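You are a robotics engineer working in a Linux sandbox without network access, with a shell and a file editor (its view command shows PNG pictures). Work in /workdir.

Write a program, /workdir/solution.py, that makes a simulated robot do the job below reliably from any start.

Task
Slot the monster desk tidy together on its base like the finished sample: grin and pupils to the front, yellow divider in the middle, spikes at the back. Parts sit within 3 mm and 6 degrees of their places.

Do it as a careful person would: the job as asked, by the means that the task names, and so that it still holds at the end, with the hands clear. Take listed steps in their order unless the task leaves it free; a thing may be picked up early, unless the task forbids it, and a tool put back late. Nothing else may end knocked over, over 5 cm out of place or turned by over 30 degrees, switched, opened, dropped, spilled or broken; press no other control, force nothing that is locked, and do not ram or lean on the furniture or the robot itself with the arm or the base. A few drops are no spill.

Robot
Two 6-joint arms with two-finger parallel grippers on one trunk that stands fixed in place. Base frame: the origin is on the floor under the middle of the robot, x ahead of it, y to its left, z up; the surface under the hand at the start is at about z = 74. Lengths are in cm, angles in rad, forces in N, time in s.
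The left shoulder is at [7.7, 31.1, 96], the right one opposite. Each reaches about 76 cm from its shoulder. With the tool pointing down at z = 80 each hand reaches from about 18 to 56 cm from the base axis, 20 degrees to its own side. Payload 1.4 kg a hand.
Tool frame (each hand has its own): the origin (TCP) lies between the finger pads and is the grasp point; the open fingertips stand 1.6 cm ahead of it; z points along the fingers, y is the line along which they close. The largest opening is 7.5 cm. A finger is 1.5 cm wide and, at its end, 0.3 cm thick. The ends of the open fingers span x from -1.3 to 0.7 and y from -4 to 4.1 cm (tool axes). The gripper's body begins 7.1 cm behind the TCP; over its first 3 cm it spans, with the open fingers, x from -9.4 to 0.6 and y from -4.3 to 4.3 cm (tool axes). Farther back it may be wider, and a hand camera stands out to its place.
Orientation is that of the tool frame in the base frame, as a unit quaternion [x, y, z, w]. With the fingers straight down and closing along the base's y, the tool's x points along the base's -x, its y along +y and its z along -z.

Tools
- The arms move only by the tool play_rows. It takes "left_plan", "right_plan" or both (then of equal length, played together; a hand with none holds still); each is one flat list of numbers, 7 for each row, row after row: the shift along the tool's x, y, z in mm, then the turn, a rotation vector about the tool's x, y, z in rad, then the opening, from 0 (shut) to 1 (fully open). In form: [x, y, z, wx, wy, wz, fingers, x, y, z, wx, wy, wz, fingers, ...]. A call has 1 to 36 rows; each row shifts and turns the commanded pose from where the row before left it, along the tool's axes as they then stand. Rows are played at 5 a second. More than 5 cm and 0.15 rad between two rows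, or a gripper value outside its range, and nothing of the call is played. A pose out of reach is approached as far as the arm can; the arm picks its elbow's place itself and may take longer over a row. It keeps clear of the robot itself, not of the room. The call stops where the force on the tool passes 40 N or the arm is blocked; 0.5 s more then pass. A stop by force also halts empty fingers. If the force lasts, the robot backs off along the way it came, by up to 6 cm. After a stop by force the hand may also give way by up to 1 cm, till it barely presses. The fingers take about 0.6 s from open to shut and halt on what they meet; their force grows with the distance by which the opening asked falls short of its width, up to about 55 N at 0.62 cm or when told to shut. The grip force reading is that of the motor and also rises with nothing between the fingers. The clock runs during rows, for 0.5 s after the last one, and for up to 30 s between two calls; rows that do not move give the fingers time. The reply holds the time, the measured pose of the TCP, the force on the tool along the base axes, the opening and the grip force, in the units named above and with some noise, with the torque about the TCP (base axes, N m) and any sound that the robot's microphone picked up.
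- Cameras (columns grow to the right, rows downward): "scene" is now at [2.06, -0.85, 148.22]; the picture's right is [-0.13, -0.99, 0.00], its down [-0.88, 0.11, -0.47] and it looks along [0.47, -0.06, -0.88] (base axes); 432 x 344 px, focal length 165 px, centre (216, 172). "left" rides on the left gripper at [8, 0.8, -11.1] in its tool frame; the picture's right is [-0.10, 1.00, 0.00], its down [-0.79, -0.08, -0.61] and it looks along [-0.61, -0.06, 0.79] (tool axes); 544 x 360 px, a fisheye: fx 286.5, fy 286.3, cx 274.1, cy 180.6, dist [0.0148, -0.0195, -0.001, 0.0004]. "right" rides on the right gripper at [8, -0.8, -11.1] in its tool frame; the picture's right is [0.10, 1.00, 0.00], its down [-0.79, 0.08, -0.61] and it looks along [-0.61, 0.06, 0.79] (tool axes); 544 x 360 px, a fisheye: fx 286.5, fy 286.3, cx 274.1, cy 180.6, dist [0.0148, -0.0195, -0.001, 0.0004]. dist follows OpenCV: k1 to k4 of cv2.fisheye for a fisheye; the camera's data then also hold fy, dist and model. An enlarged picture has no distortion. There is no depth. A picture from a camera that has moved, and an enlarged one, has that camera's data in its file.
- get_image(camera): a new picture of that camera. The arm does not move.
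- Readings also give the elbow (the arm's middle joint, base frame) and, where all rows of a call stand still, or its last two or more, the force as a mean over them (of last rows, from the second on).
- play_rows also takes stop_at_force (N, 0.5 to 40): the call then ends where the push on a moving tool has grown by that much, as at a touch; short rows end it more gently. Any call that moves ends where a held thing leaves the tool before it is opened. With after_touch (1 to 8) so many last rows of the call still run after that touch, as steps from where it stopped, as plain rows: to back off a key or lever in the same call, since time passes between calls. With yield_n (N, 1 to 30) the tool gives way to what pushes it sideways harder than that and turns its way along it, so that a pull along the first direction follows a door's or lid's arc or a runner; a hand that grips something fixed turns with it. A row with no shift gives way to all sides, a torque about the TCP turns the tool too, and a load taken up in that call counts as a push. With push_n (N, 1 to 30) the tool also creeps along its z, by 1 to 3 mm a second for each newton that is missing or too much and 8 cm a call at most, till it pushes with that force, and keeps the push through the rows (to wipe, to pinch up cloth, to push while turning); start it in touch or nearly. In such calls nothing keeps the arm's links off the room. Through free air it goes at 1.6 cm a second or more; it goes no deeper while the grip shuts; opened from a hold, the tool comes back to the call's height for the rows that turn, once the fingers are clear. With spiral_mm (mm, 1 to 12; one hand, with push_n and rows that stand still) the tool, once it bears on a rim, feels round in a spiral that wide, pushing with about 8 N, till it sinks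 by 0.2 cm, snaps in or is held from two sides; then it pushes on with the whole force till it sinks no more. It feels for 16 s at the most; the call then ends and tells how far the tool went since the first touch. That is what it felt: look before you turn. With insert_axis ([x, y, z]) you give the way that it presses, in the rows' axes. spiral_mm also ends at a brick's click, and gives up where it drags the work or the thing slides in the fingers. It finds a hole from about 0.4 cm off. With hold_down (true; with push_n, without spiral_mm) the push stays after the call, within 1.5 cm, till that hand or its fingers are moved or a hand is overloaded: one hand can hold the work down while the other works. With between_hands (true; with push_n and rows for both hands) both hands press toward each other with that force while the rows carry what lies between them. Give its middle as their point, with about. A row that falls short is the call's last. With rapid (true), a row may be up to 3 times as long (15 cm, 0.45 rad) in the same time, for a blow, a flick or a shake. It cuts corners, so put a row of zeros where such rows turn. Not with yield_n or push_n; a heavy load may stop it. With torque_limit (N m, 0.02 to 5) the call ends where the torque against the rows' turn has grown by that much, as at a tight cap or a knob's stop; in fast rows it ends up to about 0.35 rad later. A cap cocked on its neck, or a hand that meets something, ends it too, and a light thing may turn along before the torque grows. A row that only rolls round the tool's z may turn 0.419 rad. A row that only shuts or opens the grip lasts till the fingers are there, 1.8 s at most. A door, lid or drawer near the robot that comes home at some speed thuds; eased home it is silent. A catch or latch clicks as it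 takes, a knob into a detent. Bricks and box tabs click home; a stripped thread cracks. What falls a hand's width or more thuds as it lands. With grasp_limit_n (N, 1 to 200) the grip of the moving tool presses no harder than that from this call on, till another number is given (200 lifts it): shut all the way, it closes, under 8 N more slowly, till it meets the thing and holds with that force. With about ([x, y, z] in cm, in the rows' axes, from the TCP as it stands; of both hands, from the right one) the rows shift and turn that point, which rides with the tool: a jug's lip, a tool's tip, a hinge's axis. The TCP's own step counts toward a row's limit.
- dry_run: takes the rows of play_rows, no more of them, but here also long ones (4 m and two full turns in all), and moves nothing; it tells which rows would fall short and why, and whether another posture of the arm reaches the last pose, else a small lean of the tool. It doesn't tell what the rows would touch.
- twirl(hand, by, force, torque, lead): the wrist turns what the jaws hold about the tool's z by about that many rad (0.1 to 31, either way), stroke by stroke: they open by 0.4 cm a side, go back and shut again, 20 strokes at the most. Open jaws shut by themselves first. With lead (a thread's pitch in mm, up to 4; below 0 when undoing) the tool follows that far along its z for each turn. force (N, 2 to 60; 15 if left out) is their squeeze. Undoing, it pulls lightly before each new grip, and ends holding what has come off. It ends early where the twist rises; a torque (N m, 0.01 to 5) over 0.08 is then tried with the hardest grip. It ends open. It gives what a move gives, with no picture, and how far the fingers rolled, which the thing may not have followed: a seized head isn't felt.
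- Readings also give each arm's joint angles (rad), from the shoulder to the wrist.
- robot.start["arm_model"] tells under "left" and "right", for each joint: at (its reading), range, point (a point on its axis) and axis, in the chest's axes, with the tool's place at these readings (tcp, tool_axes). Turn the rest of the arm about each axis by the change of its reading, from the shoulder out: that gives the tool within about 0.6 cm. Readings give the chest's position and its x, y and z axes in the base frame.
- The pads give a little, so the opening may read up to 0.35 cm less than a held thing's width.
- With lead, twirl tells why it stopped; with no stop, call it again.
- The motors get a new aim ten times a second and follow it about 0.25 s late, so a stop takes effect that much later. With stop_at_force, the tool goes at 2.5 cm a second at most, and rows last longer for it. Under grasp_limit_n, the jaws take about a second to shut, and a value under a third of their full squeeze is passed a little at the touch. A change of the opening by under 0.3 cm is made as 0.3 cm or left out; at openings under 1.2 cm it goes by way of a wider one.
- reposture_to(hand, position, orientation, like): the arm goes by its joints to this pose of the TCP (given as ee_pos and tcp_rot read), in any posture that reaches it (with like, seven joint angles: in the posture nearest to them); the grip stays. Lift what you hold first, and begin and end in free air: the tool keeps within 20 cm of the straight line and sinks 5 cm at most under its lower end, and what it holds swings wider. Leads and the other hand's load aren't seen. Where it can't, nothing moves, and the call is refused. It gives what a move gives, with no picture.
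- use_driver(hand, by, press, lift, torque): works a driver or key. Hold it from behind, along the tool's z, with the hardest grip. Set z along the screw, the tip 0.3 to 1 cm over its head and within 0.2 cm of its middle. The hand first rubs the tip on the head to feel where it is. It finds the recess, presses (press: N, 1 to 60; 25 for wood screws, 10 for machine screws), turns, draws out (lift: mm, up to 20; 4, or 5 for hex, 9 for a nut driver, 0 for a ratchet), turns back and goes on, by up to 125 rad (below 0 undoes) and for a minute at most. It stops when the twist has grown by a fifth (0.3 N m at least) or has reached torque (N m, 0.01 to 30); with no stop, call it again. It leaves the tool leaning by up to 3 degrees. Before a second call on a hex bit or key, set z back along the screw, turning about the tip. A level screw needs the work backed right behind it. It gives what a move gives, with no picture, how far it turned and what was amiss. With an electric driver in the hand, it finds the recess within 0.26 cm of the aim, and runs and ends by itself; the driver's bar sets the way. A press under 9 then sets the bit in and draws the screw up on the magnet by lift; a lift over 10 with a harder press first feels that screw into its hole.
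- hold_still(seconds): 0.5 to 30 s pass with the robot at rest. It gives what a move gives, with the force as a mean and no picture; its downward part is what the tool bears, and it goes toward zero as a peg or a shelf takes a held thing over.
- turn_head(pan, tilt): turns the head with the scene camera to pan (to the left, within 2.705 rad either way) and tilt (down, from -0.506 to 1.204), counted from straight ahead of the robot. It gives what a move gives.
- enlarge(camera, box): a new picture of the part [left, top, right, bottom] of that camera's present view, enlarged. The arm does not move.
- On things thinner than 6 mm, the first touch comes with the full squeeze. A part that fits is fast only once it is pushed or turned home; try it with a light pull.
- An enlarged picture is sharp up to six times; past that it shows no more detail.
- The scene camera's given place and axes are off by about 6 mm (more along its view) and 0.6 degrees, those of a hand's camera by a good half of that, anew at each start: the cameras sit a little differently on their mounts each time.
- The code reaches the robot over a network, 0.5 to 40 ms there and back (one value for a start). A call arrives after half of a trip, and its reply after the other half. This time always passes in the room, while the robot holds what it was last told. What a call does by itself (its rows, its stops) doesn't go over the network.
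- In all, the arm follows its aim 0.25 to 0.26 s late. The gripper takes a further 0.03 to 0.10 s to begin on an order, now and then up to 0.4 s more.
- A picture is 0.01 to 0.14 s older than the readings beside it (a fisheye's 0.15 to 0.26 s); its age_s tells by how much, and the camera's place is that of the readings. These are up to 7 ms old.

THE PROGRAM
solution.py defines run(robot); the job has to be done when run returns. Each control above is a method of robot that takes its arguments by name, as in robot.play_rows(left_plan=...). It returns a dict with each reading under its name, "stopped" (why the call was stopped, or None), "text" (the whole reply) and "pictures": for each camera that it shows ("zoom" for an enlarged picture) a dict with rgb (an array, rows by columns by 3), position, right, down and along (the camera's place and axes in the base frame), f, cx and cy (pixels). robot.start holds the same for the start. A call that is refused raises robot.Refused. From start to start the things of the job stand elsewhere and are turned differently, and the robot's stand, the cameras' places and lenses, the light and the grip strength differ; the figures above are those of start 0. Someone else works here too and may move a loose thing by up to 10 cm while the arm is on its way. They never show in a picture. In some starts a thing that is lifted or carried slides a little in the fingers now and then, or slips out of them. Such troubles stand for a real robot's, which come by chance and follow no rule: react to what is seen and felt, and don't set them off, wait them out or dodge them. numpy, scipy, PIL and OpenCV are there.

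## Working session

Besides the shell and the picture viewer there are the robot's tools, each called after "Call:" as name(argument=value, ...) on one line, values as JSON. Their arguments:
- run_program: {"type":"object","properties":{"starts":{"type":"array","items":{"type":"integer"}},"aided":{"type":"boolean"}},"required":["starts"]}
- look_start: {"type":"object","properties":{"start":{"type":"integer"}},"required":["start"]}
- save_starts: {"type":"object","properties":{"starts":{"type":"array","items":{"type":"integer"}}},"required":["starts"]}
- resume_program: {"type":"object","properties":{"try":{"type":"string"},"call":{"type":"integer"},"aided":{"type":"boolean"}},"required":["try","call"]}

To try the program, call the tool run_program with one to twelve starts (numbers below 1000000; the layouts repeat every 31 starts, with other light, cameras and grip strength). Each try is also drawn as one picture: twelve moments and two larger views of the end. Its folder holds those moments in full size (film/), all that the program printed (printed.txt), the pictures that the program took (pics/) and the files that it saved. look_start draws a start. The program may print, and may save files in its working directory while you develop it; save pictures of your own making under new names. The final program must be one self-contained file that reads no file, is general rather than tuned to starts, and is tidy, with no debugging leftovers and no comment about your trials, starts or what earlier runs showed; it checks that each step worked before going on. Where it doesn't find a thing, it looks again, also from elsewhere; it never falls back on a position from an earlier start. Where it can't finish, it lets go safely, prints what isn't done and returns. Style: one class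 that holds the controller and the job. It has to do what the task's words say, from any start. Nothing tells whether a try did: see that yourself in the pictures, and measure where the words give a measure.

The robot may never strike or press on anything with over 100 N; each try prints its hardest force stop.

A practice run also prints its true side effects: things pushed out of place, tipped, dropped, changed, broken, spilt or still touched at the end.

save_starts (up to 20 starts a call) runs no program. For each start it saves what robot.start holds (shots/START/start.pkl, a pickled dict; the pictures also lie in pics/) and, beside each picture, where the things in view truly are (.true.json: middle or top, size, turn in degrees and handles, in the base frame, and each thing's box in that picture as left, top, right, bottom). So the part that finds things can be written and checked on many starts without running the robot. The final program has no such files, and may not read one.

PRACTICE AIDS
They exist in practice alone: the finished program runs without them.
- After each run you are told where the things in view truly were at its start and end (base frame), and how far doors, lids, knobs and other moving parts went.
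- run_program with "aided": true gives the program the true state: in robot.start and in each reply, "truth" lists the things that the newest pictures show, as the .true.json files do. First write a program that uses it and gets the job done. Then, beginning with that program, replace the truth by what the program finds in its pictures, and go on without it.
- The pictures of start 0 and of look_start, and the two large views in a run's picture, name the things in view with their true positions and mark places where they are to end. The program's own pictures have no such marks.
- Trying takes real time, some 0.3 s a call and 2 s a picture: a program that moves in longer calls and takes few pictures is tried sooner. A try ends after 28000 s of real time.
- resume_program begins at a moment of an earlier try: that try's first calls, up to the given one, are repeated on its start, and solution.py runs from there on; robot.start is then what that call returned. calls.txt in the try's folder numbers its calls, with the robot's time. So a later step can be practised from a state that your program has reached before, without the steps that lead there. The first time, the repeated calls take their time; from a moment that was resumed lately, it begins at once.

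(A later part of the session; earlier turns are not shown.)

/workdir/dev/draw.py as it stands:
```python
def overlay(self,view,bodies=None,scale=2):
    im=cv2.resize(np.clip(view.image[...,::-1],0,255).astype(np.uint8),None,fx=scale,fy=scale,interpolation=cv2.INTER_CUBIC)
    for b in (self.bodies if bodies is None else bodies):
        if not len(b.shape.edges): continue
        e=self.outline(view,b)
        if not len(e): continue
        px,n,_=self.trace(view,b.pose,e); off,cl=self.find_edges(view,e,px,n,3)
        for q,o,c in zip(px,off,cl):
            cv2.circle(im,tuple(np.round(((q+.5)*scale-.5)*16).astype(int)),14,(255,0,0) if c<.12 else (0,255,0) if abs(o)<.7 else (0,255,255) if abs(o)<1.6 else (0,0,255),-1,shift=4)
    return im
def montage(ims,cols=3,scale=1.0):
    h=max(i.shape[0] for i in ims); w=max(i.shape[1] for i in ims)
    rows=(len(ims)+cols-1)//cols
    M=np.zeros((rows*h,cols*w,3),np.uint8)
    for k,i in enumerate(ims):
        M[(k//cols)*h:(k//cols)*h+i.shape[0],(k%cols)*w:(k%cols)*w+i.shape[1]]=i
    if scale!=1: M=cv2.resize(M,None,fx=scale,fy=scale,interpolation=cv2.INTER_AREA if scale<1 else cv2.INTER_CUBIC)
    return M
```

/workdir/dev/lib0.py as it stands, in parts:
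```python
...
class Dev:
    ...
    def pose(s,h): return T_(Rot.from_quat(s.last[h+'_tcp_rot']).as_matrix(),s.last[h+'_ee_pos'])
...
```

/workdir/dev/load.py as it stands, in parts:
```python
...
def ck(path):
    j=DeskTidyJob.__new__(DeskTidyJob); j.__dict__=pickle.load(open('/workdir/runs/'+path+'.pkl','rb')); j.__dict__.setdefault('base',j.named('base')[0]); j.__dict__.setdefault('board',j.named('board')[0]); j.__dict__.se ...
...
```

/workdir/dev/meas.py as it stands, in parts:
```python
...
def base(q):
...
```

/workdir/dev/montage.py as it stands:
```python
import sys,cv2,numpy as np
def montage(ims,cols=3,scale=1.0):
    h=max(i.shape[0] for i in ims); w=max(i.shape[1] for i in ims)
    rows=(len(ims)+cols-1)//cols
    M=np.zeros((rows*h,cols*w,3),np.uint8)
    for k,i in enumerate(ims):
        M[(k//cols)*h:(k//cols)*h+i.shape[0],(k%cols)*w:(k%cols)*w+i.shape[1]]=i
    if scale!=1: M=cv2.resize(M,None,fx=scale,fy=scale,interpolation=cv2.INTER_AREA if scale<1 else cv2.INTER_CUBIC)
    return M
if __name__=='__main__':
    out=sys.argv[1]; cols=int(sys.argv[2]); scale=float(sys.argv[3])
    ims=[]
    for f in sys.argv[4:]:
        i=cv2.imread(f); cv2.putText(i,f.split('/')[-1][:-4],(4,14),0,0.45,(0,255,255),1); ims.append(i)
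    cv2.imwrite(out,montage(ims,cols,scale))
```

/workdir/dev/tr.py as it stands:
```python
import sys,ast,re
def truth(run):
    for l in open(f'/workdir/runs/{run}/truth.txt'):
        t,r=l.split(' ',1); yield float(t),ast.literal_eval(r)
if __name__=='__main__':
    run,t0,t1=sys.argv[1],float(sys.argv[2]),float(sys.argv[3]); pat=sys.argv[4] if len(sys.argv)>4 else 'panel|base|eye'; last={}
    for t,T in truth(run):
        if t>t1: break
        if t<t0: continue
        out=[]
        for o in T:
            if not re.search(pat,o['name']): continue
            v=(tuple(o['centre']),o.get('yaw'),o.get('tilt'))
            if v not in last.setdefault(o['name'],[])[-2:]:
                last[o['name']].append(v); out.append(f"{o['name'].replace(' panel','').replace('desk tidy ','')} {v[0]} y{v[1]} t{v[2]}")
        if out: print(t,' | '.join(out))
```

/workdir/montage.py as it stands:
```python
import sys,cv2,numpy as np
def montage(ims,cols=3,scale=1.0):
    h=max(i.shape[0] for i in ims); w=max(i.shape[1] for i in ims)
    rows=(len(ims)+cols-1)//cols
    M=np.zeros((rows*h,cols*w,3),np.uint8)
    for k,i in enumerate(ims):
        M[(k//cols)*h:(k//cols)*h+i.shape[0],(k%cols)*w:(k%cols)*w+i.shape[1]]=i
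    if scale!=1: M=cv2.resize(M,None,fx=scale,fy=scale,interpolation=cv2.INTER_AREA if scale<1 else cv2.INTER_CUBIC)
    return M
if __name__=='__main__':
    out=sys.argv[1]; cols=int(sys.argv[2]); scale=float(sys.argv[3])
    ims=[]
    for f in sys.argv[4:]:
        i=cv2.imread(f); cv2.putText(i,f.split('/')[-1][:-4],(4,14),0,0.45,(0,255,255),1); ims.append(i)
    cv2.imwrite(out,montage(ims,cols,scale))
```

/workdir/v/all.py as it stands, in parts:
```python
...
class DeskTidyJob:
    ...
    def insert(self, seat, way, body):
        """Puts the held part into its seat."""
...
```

```bash
cd /workdir && cat dev/load.py; cat > v/a1.py <<'E'
import sys
sys.path.insert(0,'/workdir/dev')
from load import *
for c in ('ck429','ck588','ck597','ck609'):
    j=ck('054_start4383/'+c)
    print(c)
    for b in j.bodies:
        if b.kind in('base','side','face','divider','spiked','eye'):
            print('  ',b.kind,np.round(b.pose[:3,3],2),np.round(np.degrees(np.arctan2(b.pose[1,0],b.pose[0,0])),1),np.round(np.degrees(b.pose[:2,2]),1), np.round(np.sqrt(np.diag(j.covariance)[b.slot])*[10,10,10,57,57,57],2))
E
python3 v/a1.py; python3 dev/tr.py 054_start4383 590 800 'base|side|face' | tail -20
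```

```text
import os; os.environ['OPENBLAS_NUM_THREADS']='1'
import glob,pickle,time,sys
exec(compile(''.join(open(f).read() for f in sorted(glob.glob('/workdir/src/*.py')))+open('/workdir/dev/draw.py').read(),'/workdir/v/all.py','exec'))
open('/workdir/v/all.py','w').write(''.join(open(f).read() for f in sorted(glob.glob('/workdir/src/*.py')))+open('/workdir/dev/draw.py').read())
np.set_printoptions(precision=2,suppress=True,linewidth=200)
class Fake:
    def __init__(s,n,L):
        s.start=pickle.load(open(f'/workdir/shots/{n}/start.pkl','rb')); s.L=L; s.i=0
    def get_image(s,camera): return {**s.L[0]['state'],'pictures':{'scene':s.L[0]['pic']}}
    def enlarge(s,camera,box):
        s.i=s.i%4+1; return {'pictures':{'zoom':s.L[s.i]['pic']}}
def yaw(P): return np.degrees(np.arctan2(P[1,0],P[0,0]))
def ck(path):
    j=DeskTidyJob.__new__(DeskTidyJob); j.__dict__=pickle.load(open('/workdir/runs/'+path+'.pkl','rb')); j.__dict__.setdefault('base',j.named('base')[0]); j.__dict__.setdefault('board',j.named('board')[0]); j.__dict__.setdefault('setbacks',0); return j
def teleport(j,h,T,w=None):
    a=j.arms[h]; a.angles=j.solve(h,T)[0]; a.reading=arm_chain(h,a.angles)[0]
    if w is not None: a.width=w; a.gripper.shape=gripper_shape(w)
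    j.refresh()
def relabel(view):
    hue,depth,value=cv2.split(cv2.cvtColor(view.image,cv2.COLOR_RGB2HSV)); view.distances={}
    view.label[(hue>10)&(hue<np.where(value>185,27.5,23))&(depth>0.52)]=ORANGE
    view.sheen=np.where((depth>0.09)&(value>170),hue,0)
def legacy(j):
    if not hasattr(j,'slots'): j.slots=[j.allot(np.ones(6)) for _ in range(3)]
ck429
   side [ 45.06 -13.49  75.6 ] -0.4 [ 0.  -0.3] [2.1  1.98 0.08 0.04 0.05 0.81]
   side [45.13 -3.46 75.59] -0.2 [ 0.  -0.1] [2.12 1.98 0.09 0.04 0.05 0.81]
   spiked [49.15 -8.53 76.29] -90.5 [-0.2 -0.1] [2.07 1.98 0.09 0.06 0.04 0.81]
   divider [45.12 -8.49 76.29] -90.4 [-0.1 -0. ] [1.98 1.98 0.08 0.05 0.03 0.81]
   face [41.1  -8.45 76.29] -90.5 [-0.3  0. ] [2.06 1.98 0.09 0.07 0.04 0.81]
   base [45.08 -8.48 74.89] -90.4 [0. 0.] [1.98 1.98 0.08 0.04 0.03 0.81]
   eye [ 33.48 -45.29  75.85] 154.8 [-24.4 -51.8] [1.13 0.83 1.07 0.98 1.18 0.67]
   eye [41.1  -5.85 84.29] -90.4 [0. 0.] [2.07 2.03 0.09 0.7  0.04 0.84]
ck588
   side [ 47.01 -12.73  75.59] 1.6 [-0.   0.1] [2.51 2.33 0.08 0.94 0.05 0.95]
   side [46.72 -2.7  75.59] 1.8 [-0.  -0.1] [2.49 2.33 0.08 0.94 0.05 0.95]
   spiked [50.93 -7.62 76.27] -88.3 [-0.3 -0. ] [2.44 2.36 0.09 0.05 0.03 0.95]
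   divider [46.88 -7.72 76.29] -88.4 [-0.1 -0. ] [2.33 2.36 0.08 0.05 0.03 0.95]
   face [42.84 -7.81 76.28] -88.4 [ 0.1 -0. ] [2.41 2.36 0.09 0.05 0.03 0.95]
   base [46.68 -7.41 74.89] -88.4 [ 0. -0.] [2.33 2.36 0.08 0.04 0.03 0.95]
   eye [ 33.96 -45.15  75.71] 116.4 [-51.3 -25.4] [1.21 0.87 1.01 1.62 0.86 1.59]
   eye [42.78 -5.25 84.3 ] -88.5 [ 0. -0.] [2.41 2.39 0.09 0.1  0.04 0.95]
ck597
   side [ 46.99 -12.71  75.59] 1.7 [-0.  -0.2] [0.41 0.42 0.08 0.16 0.05 0.13]
   side [46.7  -2.68 75.59] 1.8 [-0.  -0.3] [0.49 0.42 0.08 0.16 0.05 0.13]
   spiked [50.9  -7.59 76.27] -88.2 [-0.3 -0. ] [0.47 0.44 0.09 0.05 0.03 0.13]
   divider [46.86 -7.7  76.29] -88.3 [-0.1 -0. ] [0.42 0.44 0.08 0.05 0.03 0.13]
   face [42.82 -7.79 76.28] -88.4 [ 0.1 -0. ] [0.39 0.44 0.09 0.05 0.03 0.13]
   base [46.65 -7.39 74.89] -88.3 [ 0. -0.] [0.42 0.44 0.08 0.04 0.03 0.13]
   eye [ 34.02 -45.32  75.78] 116.3 [-51.4 -25.4] [0.67 0.71 0.58 1.3  0.8  1.41]
   eye [42.76 -5.23 84.3 ] -88.4 [ 0. -0.] [0.4  0.46 0.09 0.1  0.04 0.16]
ck609
   side [ 47.01 -12.68  75.52] 1.7 [-0.1 -0.1] [0.48 0.49 0.36 0.18 0.2  0.19]
   side [46.7  -2.68 75.59] 1.8 [-0.  -0.2] [0.49 0.42 0.08 0.14 0.05 0.12]
   spiked [50.91 -7.59 76.27] -88.3 [-0.3 -0. ] [0.46 0.44 0.09 0.05 0.03 0.12]
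   divider [46.86 -7.7  76.29] -88.3 [-0.1 -0. ] [0.42 0.44 0.08 0.05 0.03 0.12]
   face [42.82 -7.79 76.27] -88.4 [ 0.1 -0. ] [0.39 0.43 0.09 0.05 0.03 0.12]
   base [46.65 -7.39 74.89] -88.3 [ 0. -0.] [0.42 0.44 0.08 0.04 0.03 0.12]
   eye [ 34.   -45.29  75.84] 116.3 [-51.4 -25.4] [0.63 0.65 0.57 1.3  0.79 1.4 ]
   eye [42.76 -5.23 84.3 ] -88.4 [ 0. -0.] [0.39 0.46 0.09 0.1  0.04 0.15]
653.9 side (45.7, -13.0, 80.0) y180.0 t0 | face (41.7, -8.0, 80.9) y-90.0 t1 | base (45.6, -8.0, 75.6) y-90.0 t0
656.0 side (45.7, -3.0, 80.0) y0.0 t0
659.5 side (45.7, -13.0, 79.9) y180.0 t0 | side (45.6, -3.0, 79.9) y0.0 t0
669.0 side (45.7, -13.0, 80.0) y180.0 t0 | side (45.6, -3.0, 80.0) y0.0 t0
670.6 side (46.1, -12.9, 80.0) y-180.0 t0 | side (46.0, -2.9, 80.0) y0.0 t0 | face (42.0, -7.9, 80.9) y-89.0 t1 | base (46.0, -7.9, 75.6) y-90.0 t0
672.6 side (46.2, -12.8, 80.0) y-179.0 t0 | side (46.1, -2.8, 80.0) y1.0 t0 | face (42.2, -7.8, 80.9) y-89.0 t1 | base (46.1, -7.8, 75.6) y-89.0 t0
674.9 side (46.3, -12.8, 80.0) y-179.0 t0
676.4 side (46.2, -12.8, 79.9) y-179.0 t0 | side (46.1, -2.8, 79.9) y1.0 t0 | face (42.1, -7.9, 80.9) y-89.0 t0
685.8 face (42.2, -7.9, 80.9) y-89.0 t1
687.4 side (46.3, -12.8, 80.0) y-179.0 t0 | side (46.1, -2.8, 80.0) y1.0 t0
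691.0 side (46.2, -2.8, 80.0) y1.0 t0 | face (42.2, -7.8, 80.9) y-89.0 t1 | base (46.2, -7.8, 75.6) y-89.0 t0
691.0 side (46.3, -12.8, 80.0) y-179.0 t0
696.8 side (46.3, -12.8, 79.9) y-179.0 t0 | side (46.2, -2.8, 79.9) y1.0 t0
707.5 side (46.3, -12.8, 80.0) y-179.0 t0 | side (46.2, -2.8, 80.0) y1.0 t0
711.0 side (46.9, -12.5, 80.0) y-178.0 t0 | side (46.6, -2.5, 80.0) y2.0 t0 | face (42.8, -7.6, 80.9) y-88.0 t1 | base (46.7, -7.5, 75.6) y-88.0 t0
715.0 side (46.9, -12.5, 79.9) y-178.0 t0 | side (46.6, -2.5, 79.9) y2.0 t0 | face (42.7, -7.6, 80.9) y-88.0 t1
730.1 side (47.0, -12.5, 80.0) y-178.0 t0 | side (46.6, -2.5, 80.0) y2.0 t0
731.8 side (47.4, -12.2, 80.0) y-178.0 t0 | side (47.0, -2.2, 80.0) y2.0 t0 | face (43.2, -7.3, 80.9) y-88.0 t1 | base (47.2, -7.3, 75.6) y-88.0 t0
736.9 side (47.1, -2.2, 80.0) y2.0 t0
738.4 side (47.4, -12.2, 79.9) y-178.0 t0 | side (47.0, -2.2, 79.9) y2.0 t0 | face (43.2, -7.4, 80.9) y-88.0 t1
```

```bash
cd /workdir && python3 montage.py v/m.png 3 0.6 runs/054_start4383/o195.jpg runs/054_start4383/o235.jpg runs/054_start4383/o265.jpg runs/054_start4383/o207.jpg runs/054_start4383/o263.jpg runs/054_start4383/o273.jpg; sed -n '/def fit/,$p' src/30_vision.py
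```

```text
    def fit(self, view, bodies):
        """Folds a view of these bodies into the estimate, after a search if that does better.

        Each body is left with its spots in view and its support, the share that was found.
        """
        before, results = self.snapshot(), []
        for searching in (False, True):
            self.restore(before, view, bodies)
            if searching:
                self.search(view, bodies)
            self.refine(view, bodies, before[0])
            merit = sum(min(len(body.spots), 60) * (body.support - 0.35) for body in bodies)
            findings = [(body.spots, body.support) for body in bodies]
            results.append((merit, self.snapshot(), findings))
            if min([body.support for body in bodies if len(body.spots) > 20], default=0) > 0.8:
                break
        _, after, findings = max(results, key=lambda result: result[0])
        self.restore(after, view, bodies)
        for body, finding in zip(bodies, findings):
            body.spots, body.support = finding

    def snapshot(self):
        return self.estimate.copy(), self.covariance.copy()

    def restore(self, snapshot, view=None, bodies=()):
        self.estimate, self.covariance = (values.copy() for values in snapshot)
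        self.refresh(view, bodies)
```

View /workdir/v/m.png

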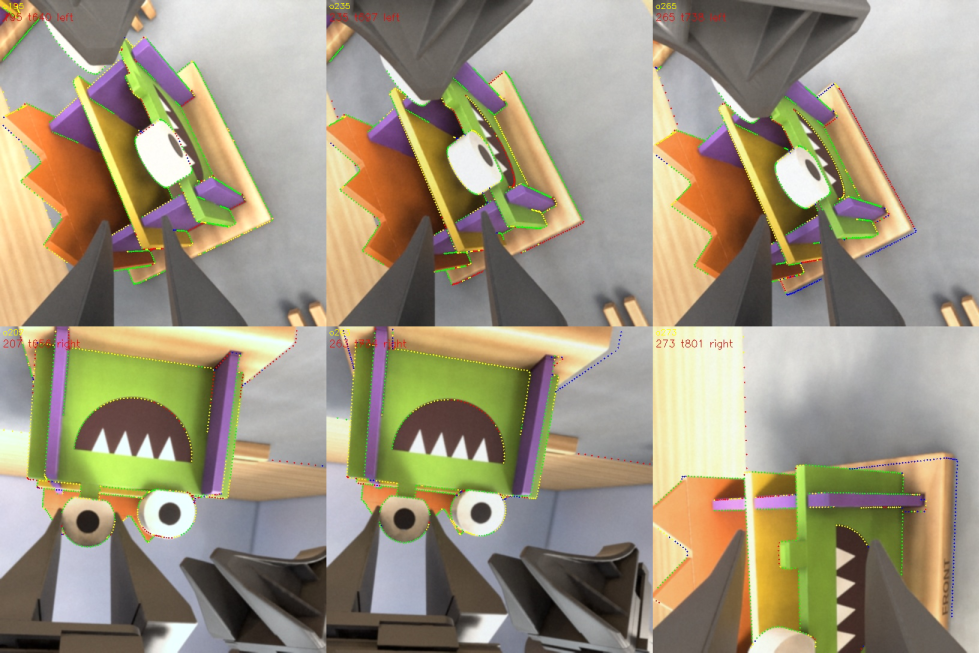

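```bash
cd /workdir && grep -n -A7 -E "^def (twist|adjoint|gap|stepped)" src/10_head.py; sed -n '/^def eye_grasps/,/^$/p' src/10_head.py; grep -n -E "JOINTS|EYE_|\"eye\"|PRESS|EASING" src/10_head.py; python3 - <<'E'
import sys
sys.path.insert(0,'/workdir/dev')
from load import *
j=ck('054_start4383/ck588'); print(j.estimate[j.base.slot]*[1,1,1,57,57,57])
E
python3 dev/tr.py 054_start4383 645 695 'eye|face' | cut -c1-200 | head -30
```

```text
110:def gap(pose, goal):
111-    """The shift and the rotation vector, in common axes, from a pose to a goal."""
112-    rotation = Rotation.from_matrix(goal[:3, :3] @ pose[:3, :3].T).as_rotvec()
113-    return np.r_[goal[:3, 3] - pose[:3, 3], rotation]
114-
115-
116:def stepped(pose, step):
117-    """The pose at the far end of a gap."""
118-    return shift(*step[:3]) @ turn(step[3:], pose[:3, 3]) @ pose
119-
120-
121:def twist(step):
122-    return shift(*step[:3]) @ turn(step[3:])
123-
124-
125:def adjoint(pose):
126-    """Turns a small step in the pose's own axes into one about the room's origin."""
127-    axes = pose[:3, :3]
128-    return np.block([[axes, np.cross(pose[:3, 3], axes.T).T], [np.zeros((3, 3)), axes]])
129-
130-
131-def dot(vectors, others):
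132-    return (vectors * others).sum(axis=-1)
def eye_grasps():
    """Pinches of an eye's faces and of its rim, from all round."""
    grasps, middle = [], EYE_MIDDLE * Z
    for angle in np.arange(48) * np.pi / 24:
        ahead = np.sin(angle) * X - np.cos(angle) * Z
        cost = 0.3 * (1 - np.cos(angle))
        for lean in np.r_[0, EYE_LEANS, -EYE_LEANS] if np.cos(angle) > 0.7 else [0]:
            grasps += pinches(middle + (0.7 - 2 * abs(lean)) * ahead, ahead, Y, EYE_THICKNESS,
                              2.9 + 2 * abs(lean), cost + 12 * abs(lean), lean)
        ahead = np.sin(angle) * Y - np.cos(angle) * Z
        for depth in (0.25, 0.8):
            grasps += pinches(middle + depth * ahead, ahead, X, 2 * EYE_RADIUS,
                              4.5, cost + 1.1 - depth)
    return grasps

49:MAP_SCALE, GRIP_FORCE, LIGHT_GRIP, PRESS, EASING, LIFT = 9.0, 40.0, 8.0, 1.2, 0.9, 3.6
50:LEANS, EYE_LEANS = np.array([4, 7, 10]) * DEGREE, np.array([16, 24]) * DEGREE
60:EYE_RADIUS, EYE_MIDDLE, EYE_THICKNESS = 1.68, 1.3, 1.58
328:    start = np.arcsin(EYE_MIDDLE / EYE_RADIUS)
329:    outline = [(EYE_RADIUS * np.cos(a), EYE_MIDDLE + EYE_RADIUS * np.sin(a))
332:    edges = prism_edges(outline, EYE_THICKNESS, GREY) + mark_edges(socket, -Z, GREY)
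333:    return shape([plate(outline[::3], EYE_THICKNESS)], edges)
393:          "spiked": spiked_shape(), "face": face_shape(), "eye": eye_shape(),
412:    "left eye": ("eye", shift(-TAB_X, -SLOT_PITCH, BASE_HEIGHT + WALL_HEIGHT)),
413:    "right eye": ("eye", shift(TAB_X, -SLOT_PITCH, BASE_HEIGHT + WALL_HEIGHT)),
420:JOINTS = {"side": ((GROOVE_DEPTH,), ()), "eye": ((TAB_HEIGHT,), ("face",)),
424:EYE_RESTS = STEADY_RESTS + [turn(Y * roll * DEGREE) for roll in (70, 125, 180)]
461:    grasps, middle = [], EYE_MIDDLE * Z
465:        for lean in np.r_[0, EYE_LEANS, -EYE_LEANS] if np.cos(angle) > 0.7 else [0]:
466:            grasps += pinches(middle + (0.7 - 2 * abs(lean)) * ahead, ahead, Y, EYE_THICKNESS,
470:            grasps += pinches(middle + depth * ahead, ahead, X, 2 * EYE_RADIUS,
479:          "eye": eye_grasps()}
[-0.33  1.5  -0.01 -0.    0.   -8.32]
645.5 face (41.5, -8.1, 80.9) y-90.0 t0 | wooden eye (41.5, -5.5, 85.8) y-90.0 t0 | wooden eye (41.6, -10.7, 87.4) y-90.0 t3
647.2 wooden eye (41.6, -10.6, 87.2) y-89.0 t3
647.2 wooden eye (41.5, -5.5, 85.8) y-90.0 t0
649.0 wooden eye (41.6, -10.6, 86.9) y-89.0 t3
650.5 face (41.6, -8.0, 80.9) y-90.0 t1 | wooden eye (41.6, -5.4, 85.8) y-90.0 t1 | wooden eye (41.7, -10.6, 86.9) y-89.0 t3
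652.0 wooden eye (41.7, -10.6, 86.8) y-89.0 t3
652.0 wooden eye (41.6, -5.4, 85.8) y-90.0 t1
653.9 face (41.7, -8.0, 80.9) y-90.0 t1 | wooden eye (41.7, -5.4, 85.8) y-90.0 t1 | wooden eye (41.8, -10.6, 86.8) y-90.0 t3
656.0 wooden eye (41.8, -10.5, 86.8) y-90.0 t3
656.0 wooden eye (41.7, -5.4, 85.8) y-90.0 t1
658.0 wooden eye (41.8, -10.6, 86.8) y-90.0 t3
659.5 wooden eye (41.6, -5.4, 85.8) y-90.0 t1 | wooden eye (41.6, -10.6, 88.7) y-89.0 t2
662.4 wooden eye (41.9, -10.4, 88.6) y-89.0 t3
662.4 wooden eye (41.6, -5.4, 85.8) y-90.0 t1
664.0 wooden eye (41.7, -10.5, 87.8) y-89.0 t3
665.9 wooden eye (41.7, -10.6, 87.4) y-89.0 t2
665.9 wooden eye (41.6, -5.4, 85.8) y-90.0 t1
667.6 wooden eye (41.7, -10.6, 87.0) y-89.0 t2
669.0 wooden eye (41.7, -5.4, 85.8) y-90.0 t1 | wooden eye (41.7, -10.6, 86.8) y-89.0 t2
670.6 face (42.0, -7.9, 80.9) y-89.0 t1 | wooden eye (42.1, -5.3, 85.8) y-89.0 t1 | wooden eye (42.2, -10.4, 86.8) y-89.0 t3
672.6 face (42.2, -7.8, 80.9) y-89.0 t1 | wooden eye (42.2, -5.3, 85.8) y-89.0 t1 | wooden eye (42.3, -10.4, 86.8) y-89.0 t2
674.9 wooden eye (42.3, -10.5, 86.8) y-89.0 t2
676.4 face (42.1, -7.9, 80.9) y-89.0 t0 | wooden eye (42.1, -5.3, 85.8) y-89.0 t0 | wooden eye (42.1, -10.6, 88.4) y-89.0 t2
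676.4 wooden eye (42.2, -10.6, 88.4) y-89.0 t2
679.6 wooden eye (42.1, -5.3, 85.8) y-89.0 t0 | wooden eye (42.4, -10.3, 88.5) y-88.0 t2
681.5 wooden eye (42.2, -10.5, 87.6) y-88.0 t2
681.5 wooden eye (42.1, -5.3, 85.8) y-89.0 t0
683.6 wooden eye (42.3, -10.5, 87.2) y-88.0 t2
685.8 face (42.2, -7.9, 80.9) y-89.0 t1 | wooden eye (42.2, -5.3, 85.8) y-89.0 t1 | wooden eye (42.4, -10.5, 87.0) y-88.0 t2
687.4 wooden eye (42.4, -10.5, 86.9) y-88.0 t2
```

```bash
cd /workdir && cat dev/x14.py dev/ed.py dev/build.sh; sed -n '/RESUME/,$p' dev/harness.py | head -30; sed -n 40,66p src/10_head.py; cat v/st.py
```

```text
RESUME='/workdir/runs/052_start4011/ck405.pkl'
def experiment(j):
    for seat in ('right eye',)*3:
        try:
            if not j.occupant(seat): j.advance(seat)
        except Trouble as e:
            j.log('TROUBLE',e); j.setbacks+=1
def sub(f,a,b,n=1):
    f='/workdir/src/'+[x for x in __import__('os').listdir('/workdir/src') if x.startswith(f)][0]; s=open(f).read(); assert a in s,(f,a); open(f,'w').write(s.replace(a,b,n))
def redef(name,text):
    """replace a method (with its decorators) by new text"""
    import re,glob
    for f in glob.glob('/workdir/src/*.py'):
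        s=open(f).read(); m=re.search(r'^(    @\w+\n)?    def '+name+r'\(',s,re.M)
        if m:
            e=re.search(r'(?<=\n)(    @|    def |    # ----|\S)',s[m.end():]); end=m.end()+e.start() if e else len(s)
            open(f,'w').write(s[:m.start()]+(text.strip('\n')+'\n'+('\n' if e else '') if text else '')+s[end:]); return
    raise KeyError(name)
#!/bin/bash
# build.sh [experiment file]: dev build with logging; without an argument, the final program
cd /workdir
if [ -z "$1" ]; then cat src/*.py > solution.py; else cat $(ls src/*.py | grep -v 90_) dev/draw.py dev/harness.py $1 > solution.py; fi
python3 -c "import ast;ast.parse(open('solution.py').read())"
    j=resume(robot,RESUME) if RESUME else Dev(Counter(robot))
    try: experiment(j)
    except Exception: j.log(traceback.format_exc()); print('EXC',traceback.format_exc()[-200:])
    j.log('real',round(time.time()-j.t0),'cpu',round(time.process_time()),'MB',__import__('resource').getrusage(0).ru_maxrss>>10)
RESUME=None
_ff=Dev.find_flat
def find_flat(s,view,eye):
    pickle.dump(({k:v for k,v in s.__dict__.items() if k not in('robot','low')},view,eye),open(f'ff{s.robot.n}.pkl','wb'))
    p,s0=eye.pose.copy(),eye.support; _ff(s,view,eye); s.save(view)
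    s.log('FLAT',s.n,f"{s0:.2f}->{eye.support:.2f} turned {length(gap(p,eye.pose)[3:])/DEGREE:.0f} tilt {np.degrees(np.arccos(eye.pose[2,2])):.0f} yaw {np.degrees(np.arctan2(eye.pose[1,0],eye.pose[0,0])):.0f}",place(eye.pose,eye.shape.middle).round(1),'true',[(t['centre'],t['tilt'],t['yaw']) for t in s.truth or [] if 'eye' in t['name'] and length(np.array(t['centre'])-eye.pose[:3,3])<4])
Dev.find_flat=find_flat
# Balls round a hand and its camera: x, y, z and radius. The robot keeps its links farther apart.
HAND_BALLS = np.array([(-4.4, 0, -12, 4.0), (-2, 2.5, -6, 4.2), (-2, -2.5, -6, 4.2),
                       (-7, 2.5, -6.5, 4.0), (-7, -2.5, -6.5, 4.0), (-0.5, 2, -0.5, 2.8),
                       (-0.5, -2, -0.5, 2.8), (3.5, 0, -13, 2.5), (8.6, 0, -11.6, 2.9)])
LINK_RADIUS = 4.8
BALL_RADII = np.r_[np.full(11, LINK_RADIUS), HAND_BALLS[:, 3]]
KEEP_OUT = np.r_[np.full(11, LINK_RADIUS + 2.0), HAND_BALLS[:, 3]]
# The trunk, with a margin: x and z of its platform's front edge, and x and radius of the neck.
PLATFORM_EDGE, NECK_X, NECK_RADIUS = (16.0, 87.0), -8.0, 12.0
MAP_SCALE, GRIP_FORCE, LIGHT_GRIP, PRESS, EASING, LIFT = 9.0, 40.0, 8.0, 1.2, 0.9, 3.6
LEANS, EYE_LEANS = np.array([4, 7, 10]) * DEGREE, np.array([16, 24]) * DEGREE
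MAX_MOVES, MAX_ATTEMPTS, MAX_SETBACKS_IN_A_ROW = 25, 24, 9
HANDY_X, MAX_DRAG = 53.3, 4.2
PARKING = {"left": (19.0, 38.0, 100.0), "right": (19.0, -46.0, 100.0)}

# The kit.
TABLE_Z, BOARD_Z = 74.0, 74.9
THICKNESS, SLOT_WIDTH, CHAMFER = 0.6, 0.68, 0.15
BASE_HEIGHT, GROOVE_DEPTH, GROOVE_X, GROOVE_LENGTH = 1.4, 0.7, 5.0, 11.35
WALL_HEIGHT, SLOT_PITCH, TAB_X, TAB_HEIGHT = 8.0, 4.0, 2.6, 1.2
EYE_RADIUS, EYE_MIDDLE, EYE_THICKNESS = 1.68, 1.3, 1.58

# Colour classes and their typical red, green and blue.
GREY, WOOD, PURPLE, ORANGE, YELLOW, GREEN, UNKNOWN = range(7)
TINTS = np.array([[0, 0, 0], [0.72, 0.57, 0.4], [0.576, 0.389, 0.72], [0.882, 0.441, 0.168],
                  [0.773, 0.611, 0.17], [0.573, 0.764, 0.298]])
HUES, GLARE = np.array([0, 36, 274, 20, 52, 85]), 240
import glob,re,collections,numpy as np
R=collections.defaultdict(list)
for f in sorted(glob.glob('runs/0[345]*_*/log.txt')):
    run=int(f.split('/')[1][:3])
    if run<33: continue
    L=open(f).read().split('\n'); plans=[]; cur=None; last=''
    for l in L:
        m=re.search(r'plan (\w+) \w+ \[.*?\] ([\d.]+) (\w+) \[(.*?)\] w ([\d.]+) lean (-?\d+) (\w+)',l)
        if m:
            if last!='plan': plans=[]
            plans.append(m); last='plan'; cur=None; continue
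        if 'TAKEN' in l and plans:
            last=''; m=min(plans,key=lambda m:float(m[2]))
            if m[1]=='eye' and m[7]=='insert':
                v=np.array(m[4].split(),float); tilt=round(np.degrees(np.arccos(np.clip(-v[2],-1,1)))/15)*15
                cur=[]; R[(m[5],'new' if run>=54 else 'old',tilt)].append(cur)
        elif 'LOWERED' in l and cur is not None: cur.append(float(re.search(r'LOWERED (\S+)mm',l)[1]))
        elif 'PUT AWAY' in l: cur=None
        if ' look ' in l: last=''
for k in sorted(R): print(k,[len(c) for c in R[k] if c] if k[0]!='1.6' else collections.Counter(len(c) for c in R[k] if c))
```

```bash
cd /workdir && grep -n -E "STOP|TROUBLE|plan eye|blocked" runs/054_start4344/log.txt | cut -c1-260 | head -20; echo; grep -n -E "STOP|TROUBLE|plan |blocked" runs/054_start4347/log.txt | cut -c1-260 | head -5; sed -n '/def play/,/def observe/p' src/50_motion.py
```

```text
15:  73.8 #33 plan eye None [51.1 -4.9 74.9] 0.94 left [ 0.    0.38 -0.92  0.   -0.52  2.55] w 3.4 lean 0 insert cpu 0.2
65: 132.5 #86 plan eye None [51.  -4.9 75. ] 0.99 left [ 0.    0.5  -0.87  0.   -0.67  2.47] w 3.4 lean 0 insert cpu 0.1
106: 193.0 #133 plan eye None [51.  -4.9 75. ] 1.01 left [ 0.    0.5  -0.87  0.   -0.67  2.47] w 3.4 lean 0 insert cpu 0.1
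175: 287.6 #211 plan eye None [51.  -4.9 75. ] 1.01 left [ 0.    0.5  -0.87  0.   -0.67  2.47] w 3.4 lean 0 insert cpu 0.1
235: 370.8 #279 plan eye None [51.  -4.9 75. ] 1.00 left [ 0.    0.5  -0.87  0.   -0.67  2.47] w 3.4 lean 0 insert cpu 0.1
304: 464.3 #352 plan eye None [ 38.4 -34.2  76.7] 9.96 right [-0.    0.71  0.71  0.   -0.95  0.35] w 3.4 lean 0 set_down cpu 8.4
305: 464.3 #352 plan eye None [51.  -4.9 75. ] 1.00 left [ 0.    0.5  -0.87  0.   -0.67  2.47] w 3.4 lean 0 insert cpu 0.1
346: 543.1 #399 plan eye None [ 38.4 -34.2  76.7] 9.96 right [-0.    0.71  0.71  0.   -0.95  0.35] w 3.4 lean 0 set_down cpu 8.7
373: 598.5 #427 plan eye None [ 37.6 -11.2  75.7] 2.74 right [-0.    0.79 -0.61  0.   -1.07  2.12] w 3.4 lean 0 insert cpu 0.1
378: 618.9 #438 STOPPED stopped in row 4 (right hand): the arm was blocked (forearm on something outside); the commanded pose is now the measured one t: 618.9
379: 620.2 #439 TROUBLE the right hand was stopped on its way
382: 629.3 #448 plan eye None [ 37.7 -10.8  75.7] 3.72 right [-0.    0.79 -0.61  0.   -1.07  2.12] w 3.4 lean 0 insert cpu 0.1
387: 646.3 #459 STOPPED stopped in row 4 (right hand): the arm was blocked (forearm on something outside); the commanded pose is now the measured one t: 646.3
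388: 647.6 #460 TROUBLE the right hand was stopped on its way
389: 656.9 #462 TROUBLE the right hand was stopped on its way
392: 660.7 #471 plan eye None [ 37.8 -10.8  75.7] 6.39 right [-0.    0.87 -0.5   0.   -1.17  1.98] w 3.4 lean 0 insert cpu 5.3

15:  99.9 #37 STOPPED stopped in row 19 (right hand): the arm was blocked; the commanded pose is now the measured one t: 99.9
16: 101.3 #38 TROUBLE the right hand was stopped on its way
19: 106.7 #47 plan side None [35.8 29.  74.9] 0.21 left [-0.17  0.   -0.98  2.03  0.    7.6 ] w 0.6 lean 0 insert cpu 0.1
20: 106.7 #47 plan side None [35.9 43.6 74.9] 0.32 left [ 0.   0.  -1.   2.   0.   7.6] w 0.6 lean 0 insert cpu 0.1
64: 158.3 #93 plan side None [36.  43.6 74.9] 0.00 left [ 0.   0.  -1.   2.   0.   7.6] w 0.6 lean 0 insert cpu 0.1
    def play(self, hand, path=(), opening=None, still=0, **options):
        """Moves an arm by the steps between its reading and these joint readings."""
        arm = self.arms[hand]
        arm.opening = arm.opening if opening is None else opening
        fingers, pose, rows = np.clip(arm.opening / MAX_OPENING, 0, 1), arm.reading, []
        for goal in arm_chain(hand, np.reshape(path, (-1, 6)))[0]:
            step, pose = gap(np.eye(4), inverse(pose) @ goal), goal
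            count = int(max(length(step[:3]) / 4.8, length(step[3:]) / 0.145)) + 1
            step /= count
            rows += [[*10 * step[:3] @ turn(i * step[3:])[:3, :3], *step[3:], fingers]
                     for i in range(count)]
        rows += [[0] * 6 + [fingers]] * still
        for first in range(0, len(rows), 36):
            plan = {hand + "_plan": np.ravel(rows[first:first + 36]).tolist()}
            if self.read(self.robot.play_rows(**plan, **options))["stopped"]:
                return False
        return True

    def move(self, hand, path):
        """Plays a path and makes sure that nothing was met or lost on it."""
        arm, load, free = self.arms[hand], self.load(hand), self.play(hand, path, still=1)
        if not free:
            self.play(hand, still=4)
        if load and arm.width < 0.25:
            self.forget(load)
            raise Trouble(f"the {load.kind} slipped out of the {hand} hand")
        if not free or length(gap(arm.reading, arm_chain(hand, path[-1])[0])[:3]) > 3.5:
            raise Trouble(f"the {hand} hand was stopped on its way")

    def reach(self, hand, tools, excess):
        """The joint readings for tool poses, which must be within reach or nearly so."""
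        angles, slack = self.solve(hand, tools)
        if slack.min() < -excess:
            raise Trouble(f"the {hand} hand cannot reach its goal")
        return angles

    def line(self, hand, goal, pitch=0.7):
        """The joint readings along a straight way to a tool pose."""
        start = self.tool(hand)
        step = gap(start, goal)
        count = int(max(length(step[:3]) / pitch, length(step[3:]) / 0.06)) + 1
        tools = [stepped(start, share * step) for share in np.arange(1, count + 1) / count]
        return self.reach(hand, np.array(tools), 0.03)

    def steer(self, hand, goal, tolerance=0.1, tries=3):
        """Brings the tool to a nearby pose, going by the readings; returns what is left."""
        for attempt in range(tries + 1):
            error = gap(self.tool(hand), goal)
            left = max(length(error[:3]), 8 * length(error[3:]))
            if left < tolerance or attempt == tries:
                return left
            self.move(hand, self.line(hand, goal))

    @staticmethod
    def distances(points, radii, bodies, limit=4.0):
        """For sets of balls, how far each set stays from the bodies, up to a limit."""
        least = np.full(len(points), limit)
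        low, high = points.min(axis=1), points.max(axis=1)
        for body in bodies:
            middle = place(body.pose, body.shape.middle)
            sets = np.flatnonzero(length(np.clip(middle, low, high) - middle)
                                  < body.shape.radius + radii.max() + limit)
            local = place(inverse(body.pose), points[sets])
            apart = np.maximum(body.shape.low - local, local - body.shape.high).max(axis=-1) - radii
            which, ball = np.nonzero(apart < least[sets, None])
            for piece in body.shape.solids if len(which) else ():
                heights = local[which, ball] @ piece.planes[:, :3].T + piece.planes[:, 3]
                np.minimum.at(least, sets[which], heights.max(axis=1) - radii[ball])
        return least

    def clearance(self, hand, angles, opening, bodies, others=None, load=None):
        """How far an arm at these joint readings keeps from bodies and from the robot."""
        true = angles + self.estimate[self.arms[hand].slot[:6]]
        tools = self.trunk(hand) @ arm_chain(hand, true)[0]
        probes, balls = gripper_probes(round(opening, 1)), arm_balls(hand, angles)
        if load:
            points = place(inverse(self.tool(hand)) @ load.pose, skin(load.shape.solids, 1.0))
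            probes = np.vstack([probes, np.c_[points, np.zeros(len(points))]])
        from_upper_arm = length(balls[:, 11:, None] - balls[:, None, :4]) - HAND_BALLS[:, 3:]
        gaps = [self.distances(place(tools, probes[:, :3]), probes[:, 3], bodies),
                self.distances(balls[:, 6:11], np.full(5, LINK_RADIUS), bodies),
                (length(np.maximum(balls[..., ::2] - PLATFORM_EDGE, 0)) - BALL_RADII).min(axis=1),
                (length(balls[..., :2] - (NECK_X, 0)) - BALL_RADII).min(axis=1) - NECK_RADIUS,
                from_upper_arm.min(axis=(1, 2)) - 6.0]
        for other in [self.arms[OTHER[hand]].angles] if others is None else others:
            gaps.append(room_between(balls, arm_balls(OTHER[hand], other[None])[0], KEEP_OUT))
        return np.min(gaps, axis=0)

    def obstacles(self, hand):
        """All that an arm has to keep off; a missing panel may stand anywhere on the board."""
        bodies = self.besides(self.load(hand)) + [self.arms[OTHER[hand]].gripper]
        if any(map(self.missing, PANEL_COLOURS)):
            bodies.append(self.fixture("unknown", self.board.pose if self.board else WORK_AREA))
        return bodies

    def route(self, hand, goal, effort=400):
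        """A free path of joint readings to the goal, or None; it is grown from both ends."""
        arm, load, bodies = self.arms[hand], self.load(hand), self.obstacles(hand)
        ends = np.array([arm.angles, goal])
        margins = self.clearance(hand, ends, arm.width, bodies, load=load)
        margins = np.minimum(margins - 0.15, 0.7 * margins)
        spots = arm_chain(hand, ends)[0][:, :3, 3]

        def leg(start, end):
            return np.linspace(start, end, int(np.abs((end - start) * JOINT_PACE).max()) + 2)[1:]

        def free(start, end, care):
            path = leg(start, end)
            away = np.maximum(length(arm_chain(hand, path)[0][:, None, :3, 3] - spots) - 1, 0)
            needed = np.minimum((margins + 0.2 * care * away).min(axis=1), 2 * care)
            parts = [part for part in np.array_split(np.arange(len(path)), 3) if len(part)]
            return all((self.clearance(hand, path[part], arm.width, bodies, load=load)
                        > needed[part]).all() for part in parts)

        trees = [[[end]] for end in ends]
        for count in range(effort):
            tree, others, care = trees[count % 2], trees[1 - count % 2], 1 - count / 700
            branch = tree[self.random.integers(len(tree)) * (self.random.random() < 0.6)]
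            if count:
                wildness = min(count / 40, 1) * self.random.random()
                lift = self.random.uniform(2, 10) * (Z + wildness * self.random.normal(size=3))
                stop = arm_angles(hand, shift(*lift) @ arm_chain(hand, branch[-1])[0])[0]
                stop += self.random.normal(0, 0.25 * wildness, 6)
                stop = np.clip(stop, *(JOINT_RANGE + (0.03, -0.03)).T)
                slack = arm_angles(hand, arm_chain(hand, stop)[0])[1]
                if slack < 0 or not free(branch[-1], stop, care):
                    continue
                branch = branch + [stop]
                tree.append(branch)
            other = others[self.random.integers(len(others))]
            if free(branch[-1], other[-1], care):
                stops = (branch + other[::-1])[::1 - count % 2 * 2]
                legs = [leg(start, end) for start, end in zip(stops, stops[1:])]
                return np.vstack([np.vstack([way[:3], way[3:-3:2], way[3:][-3:], way[-1:]])
                                  for way in legs])
        return None

    def withdraw(self, hand):
        """Draws a hand that is among things straight out from them."""
        load, tool = self.load(hand), self.tool(hand)
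        tools = [shift(z=way) @ tool if load else self.backed_off(tool, way)
                 for way in np.arange(0, 12, 0.7)]
        angles, slack = self.solve(hand, np.array(tools))
        room = self.clearance(hand, angles, self.arms[hand].width, self.besides(load), [], load)
        count = np.argmax((room > 0.6) | (slack < 0))
        if count:
            self.move(hand, angles[1:count + 1])

    def travel(self, hand, goal):
        """Takes the tool to a pose by a free path."""
        angles = self.reach(hand, goal, 0.15)
        if np.abs(angles - self.arms[hand].angles).max() > 0.03:
            self.withdraw(hand)
            path = self.route(hand, angles)
            if path is None:
                raise Trouble(f"the {hand} hand has no free way")
            self.move(hand, path)

    def park(self, hand):
        if length(self.tool(hand)[:3, 3] - PARKING[hand]) > 4:
            self.travel(hand, shift(*PARKING[hand]) @ TOOL_DOWN)

    # ---------------------------------------------------------------- looking

    def hand_view(self, hand, points, least=200):
        """A hand camera's picture, enlarged round these points."""
        lens = self.arms[hand].lens
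        size = np.array(lens["rgb"].shape[1::-1])
        local = place(inverse(self.tool(hand) @ self.eyepoint(hand)), points)
        angles = np.arctan2(length(local[:, :2]), local[:, 2])
        pixels = (lens["cx"], lens["cy"]) + lens["f"] * angles[:, None] * unit(local[:, :2])
        pixels = np.clip(pixels, (50, 0), size - (50, 0))
        low, high = pixels.min(axis=0), pixels.max(axis=0)
        half = np.clip((high - low).max() + 30, least, size[1]) / 2
        middle = np.clip((low + high) / 2, half, size - half)
        box = np.clip(np.round([middle - half, middle + half]), 0, size)
        reply = self.robot.enlarge(camera=hand, box=box.ravel().tolist())
        zoom = self.read(reply)["pictures"]["zoom"]
        return self.make_view(hand, zoom["rgb"], zoom["f"], (zoom["cx"], zoom["cy"]))

    def observe(self, view, focus=None):
```

```bash
cd /workdir && sed -n 371,400p runs/054_start4344/log.txt | cut -c1-220; grep -E "^ *43[7-9]" runs/054_start4344/calls.txt | cut -c1-300; sed -n 8,17p runs/054_start4347/log.txt | cut -c1-250; sed -n '/^def arm_balls/,/^$/p' src/10_head.py; grep -n -A6 '"room"' src/10_head.py; ls runs/054_start4344/film runs/054_start4344/ck*
```

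```text
 598.5 #427 SEATS right side:0.6mm/0.1d left side:0.3mm/0.0d divider:0.3mm/0.2d spikes:0.4mm/0.3d face:0.7mm/0.1d left eye:0.0mm/0.0d
 598.5 #427 ADVANCE right eye
 598.5 #427 plan eye None [ 37.6 -11.2  75.7] 2.74 right [-0.    0.79 -0.61  0.   -1.07  2.12] w 3.4 lean 0 insert cpu 0.1
 611.2 #431     steer right 0.15/0.20
 611.2 #432     look 185 right cam 3.9mm 0.77d eye*:59/0.80 d[-2.4 -0.2 -0.9 -0.5  0.2  0.9] 
 614.2 #434     steer right 1.66/0.20
 614.2 #435     look 186 right cam 0.9mm 0.22d eye*:59/0.71 d[ 0.  -0.   0.  -0.1 -0.   0.1] 
 618.9 #438 STOPPED stopped in row 4 (right hand): the arm was blocked (forearm on something outside); the commanded pose is now the measured one t: 618.9
 620.2 #439 TROUBLE the right hand was stopped on its way
 629.3 #448     look 187 None cam 0.3mm 0.02d sam:1090/0.12 sid:98/0.99 sid:76/0.99 spi:194/0.95 div:144/0.90 fac:293/0.97 bas:215/0.94 eye:89/0.84 eye:75/1.00  
 629.3 #448 ADVANCE right eye
 629.3 #448 plan eye None [ 37.7 -10.8  75.7] 3.72 right [-0.    0.79 -0.61  0.   -1.07  2.12] w 3.4 lean 0 insert cpu 0.1
 638.9 #452     steer right 0.38/0.20
 638.9 #453     look 188 right cam 0.9mm 0.15d eye*:59/0.97 d[-0.1  0.1  0.  -0.4  0.2  0.2] 
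 641.7 #455     steer right 1.70/0.20
 641.7 #456     look 189 right cam 0.3mm 0.27d eye*:59/0.85 d[-0.  -0.   0.  -0.2  0.   0.2] 
 646.3 #459 STOPPED stopped in row 4 (right hand): the arm was blocked (forearm on something outside); the commanded pose is now the measured one t: 646.3
 647.6 #460 TROUBLE the right hand was stopped on its way
 656.9 #462 TROUBLE the right hand was stopped on its way
 660.7 #471     look 190 None cam 0.1mm 0.01d sam:1091/0.09 sid:98/0.99 sid:76/0.97 spi:194/0.95 div:144/0.90 fac:293/0.96 bas:215/0.95 eye:83/0.88 eye:75/1.00  
 660.7 #471 ADVANCE right eye
 660.7 #471 plan eye None [ 37.8 -10.8  75.7] 6.39 right [-0.    0.87 -0.5   0.   -1.17  1.98] w 3.4 lean 0 insert cpu 5.3
 673.9 #474     steer right 0.16/0.20
 673.9 #475     look 191 right cam 2.2mm 0.40d eye*:59/1.00 d[ 0.  -0.  -0.  -0.1 -0.  -0. ] 
 675.4 #476     steer right 0.14/0.20
 675.4 #477     look 192 right cam 1.0mm 0.20d eye*:59/1.00 d[ 0.  -0.  -0.   0.  -0.  -0.1] 
 675.4 #477     steer right 0.12/0.24
 679.1 #480     steer right 0.15/0.12
 683.1 #482     steer right 0.53/0.60
 683.1 #482 TAKEN right 3.3 38.0 rise 3.10
437 617.0 s play_rows
438 618.9 s play_rows
439 620.2 s play_rows
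  60.0 #22 EXAMINED eye [27.3  5.5 76.5] z [-0.02  0.    1.  ] y [ 0.95 -0.32  0.02] 
  76.3 #25     look 8 right cam 2.4mm 0.45d sam:20/0.80  
  76.3 #25 made out eye 9 (array([ 23.3, -29.3,  74.8]), np.float64(0.93)) cpu 3.8
  84.2 #27     look 10 right cam 0.7mm 0.21d eye*:59/1.00 d[-1.8  0.2  0.3 -1.3  1.5 -1.3] 
  84.2 #27 FLAT 11 1.00->1.00 turned 1 tilt 89 yaw -30 [ 22.4 -30.5  74.8] true [([22.7, -30.4, 74.8], 90, -30.0)]
  84.2 #27 EXAMINED eye [ 22.4 -30.5  74.8] z [-0.49 -0.87  0.02] y [0.   0.03 1.  ] 
  94.1 #36     look 12 None cam 0.9mm 0.24d sam:1085/0.92 sid:171/0.98 sid:128/0.99 spi:227/0.99 div:225/0.96 fac:327/0.94 bas:540/0.92 eye:75/0.87 eye:75/0.37  
  99.9 #37 STOPPED stopped in row 19 (right hand): the arm was blocked; the commanded pose is now the measured one t: 99.9
 101.3 #38 TROUBLE the right hand was stopped on its way
 106.7 #47     look 13 None cam 0.7mm 0.09d sam:1083/0.92 sid:170/0.98 sid:128/1.00 spi:226/0.99 div:225/0.96 fac:327/0.95 bas:540/0.93 eye:75/0.88 eye:75/0.95  
def arm_balls(hand, angles):
    """The centres of balls that enclose an arm: eleven along its links, then the hand's."""
    tools, joints, _ = arm_chain(hand, angles)
    links = [(joint, share) for joint in (1, 2) for share in np.arange(0.2, 1.1, 0.2)] + [(3, 1)]
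    centres = [joints[:, i] * (1 - share) + joints[:, i + 1] * share for i, share in links]
    return np.concatenate([np.stack(centres, 1), place(tools, HAND_BALLS[:, :3])], axis=1)

397:SHAPES["room"] = shape([block((-99, 99), (-60, 70), (-20, TABLE_Z - BOARD_Z)),
398-                        block((-99, -55), (-70, 70), (-20, 99)),
399-                        block((54.5, 99), (-10, 70), (-20, 10))])
400-SHAPES["unknown"] = shape([block((-44, 44), (-18, 18), (0, 12))])
401-WORK_AREA = shift(47.0, 0, BOARD_Z) @ turn(-Z * np.pi / 2)
402:FURNITURE = ("board", "room")
403-PANEL_COLOURS = {"side": PURPLE, "divider": YELLOW, "spiked": ORANGE, "face": GREEN}
404-
405-# Each seat's kind of part and its pose on the base.
406-SEATS = {
407-    "right side": ("side", shift(GROOVE_X, 0, BASE_HEIGHT - GROOVE_DEPTH) @ turn(Z * np.pi / 2)),
408-    "left side": ("side", shift(-GROOVE_X, 0, BASE_HEIGHT - GROOVE_DEPTH) @ turn(Z * np.pi / 2)),
runs/054_start4344/ck133.pkl
runs/054_start4344/ck211.pkl
runs/054_start4344/ck279.pkl
runs/054_start4344/ck33.pkl
runs/054_start4344/ck352.pkl
runs/054_start4344/ck399.pkl
runs/054_start4344/ck427.pkl
runs/054_start4344/ck439.pkl
runs/054_start4344/ck448.pkl
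runs/054_start4344/ck460.pkl
runs/054_start4344/ck462.pkl
runs/054_start4344/ck471.pkl
runs/054_start4344/ck86.pkl

runs/054_start4344/film:
00_0s.png
01_39s.png
02_64s.png
03_106s.png
04_133s.png
05_185s.png
06_239s.png
07_330s.png
08_413s.png
09_587s.png
10_661s.png
11_750s.png
```

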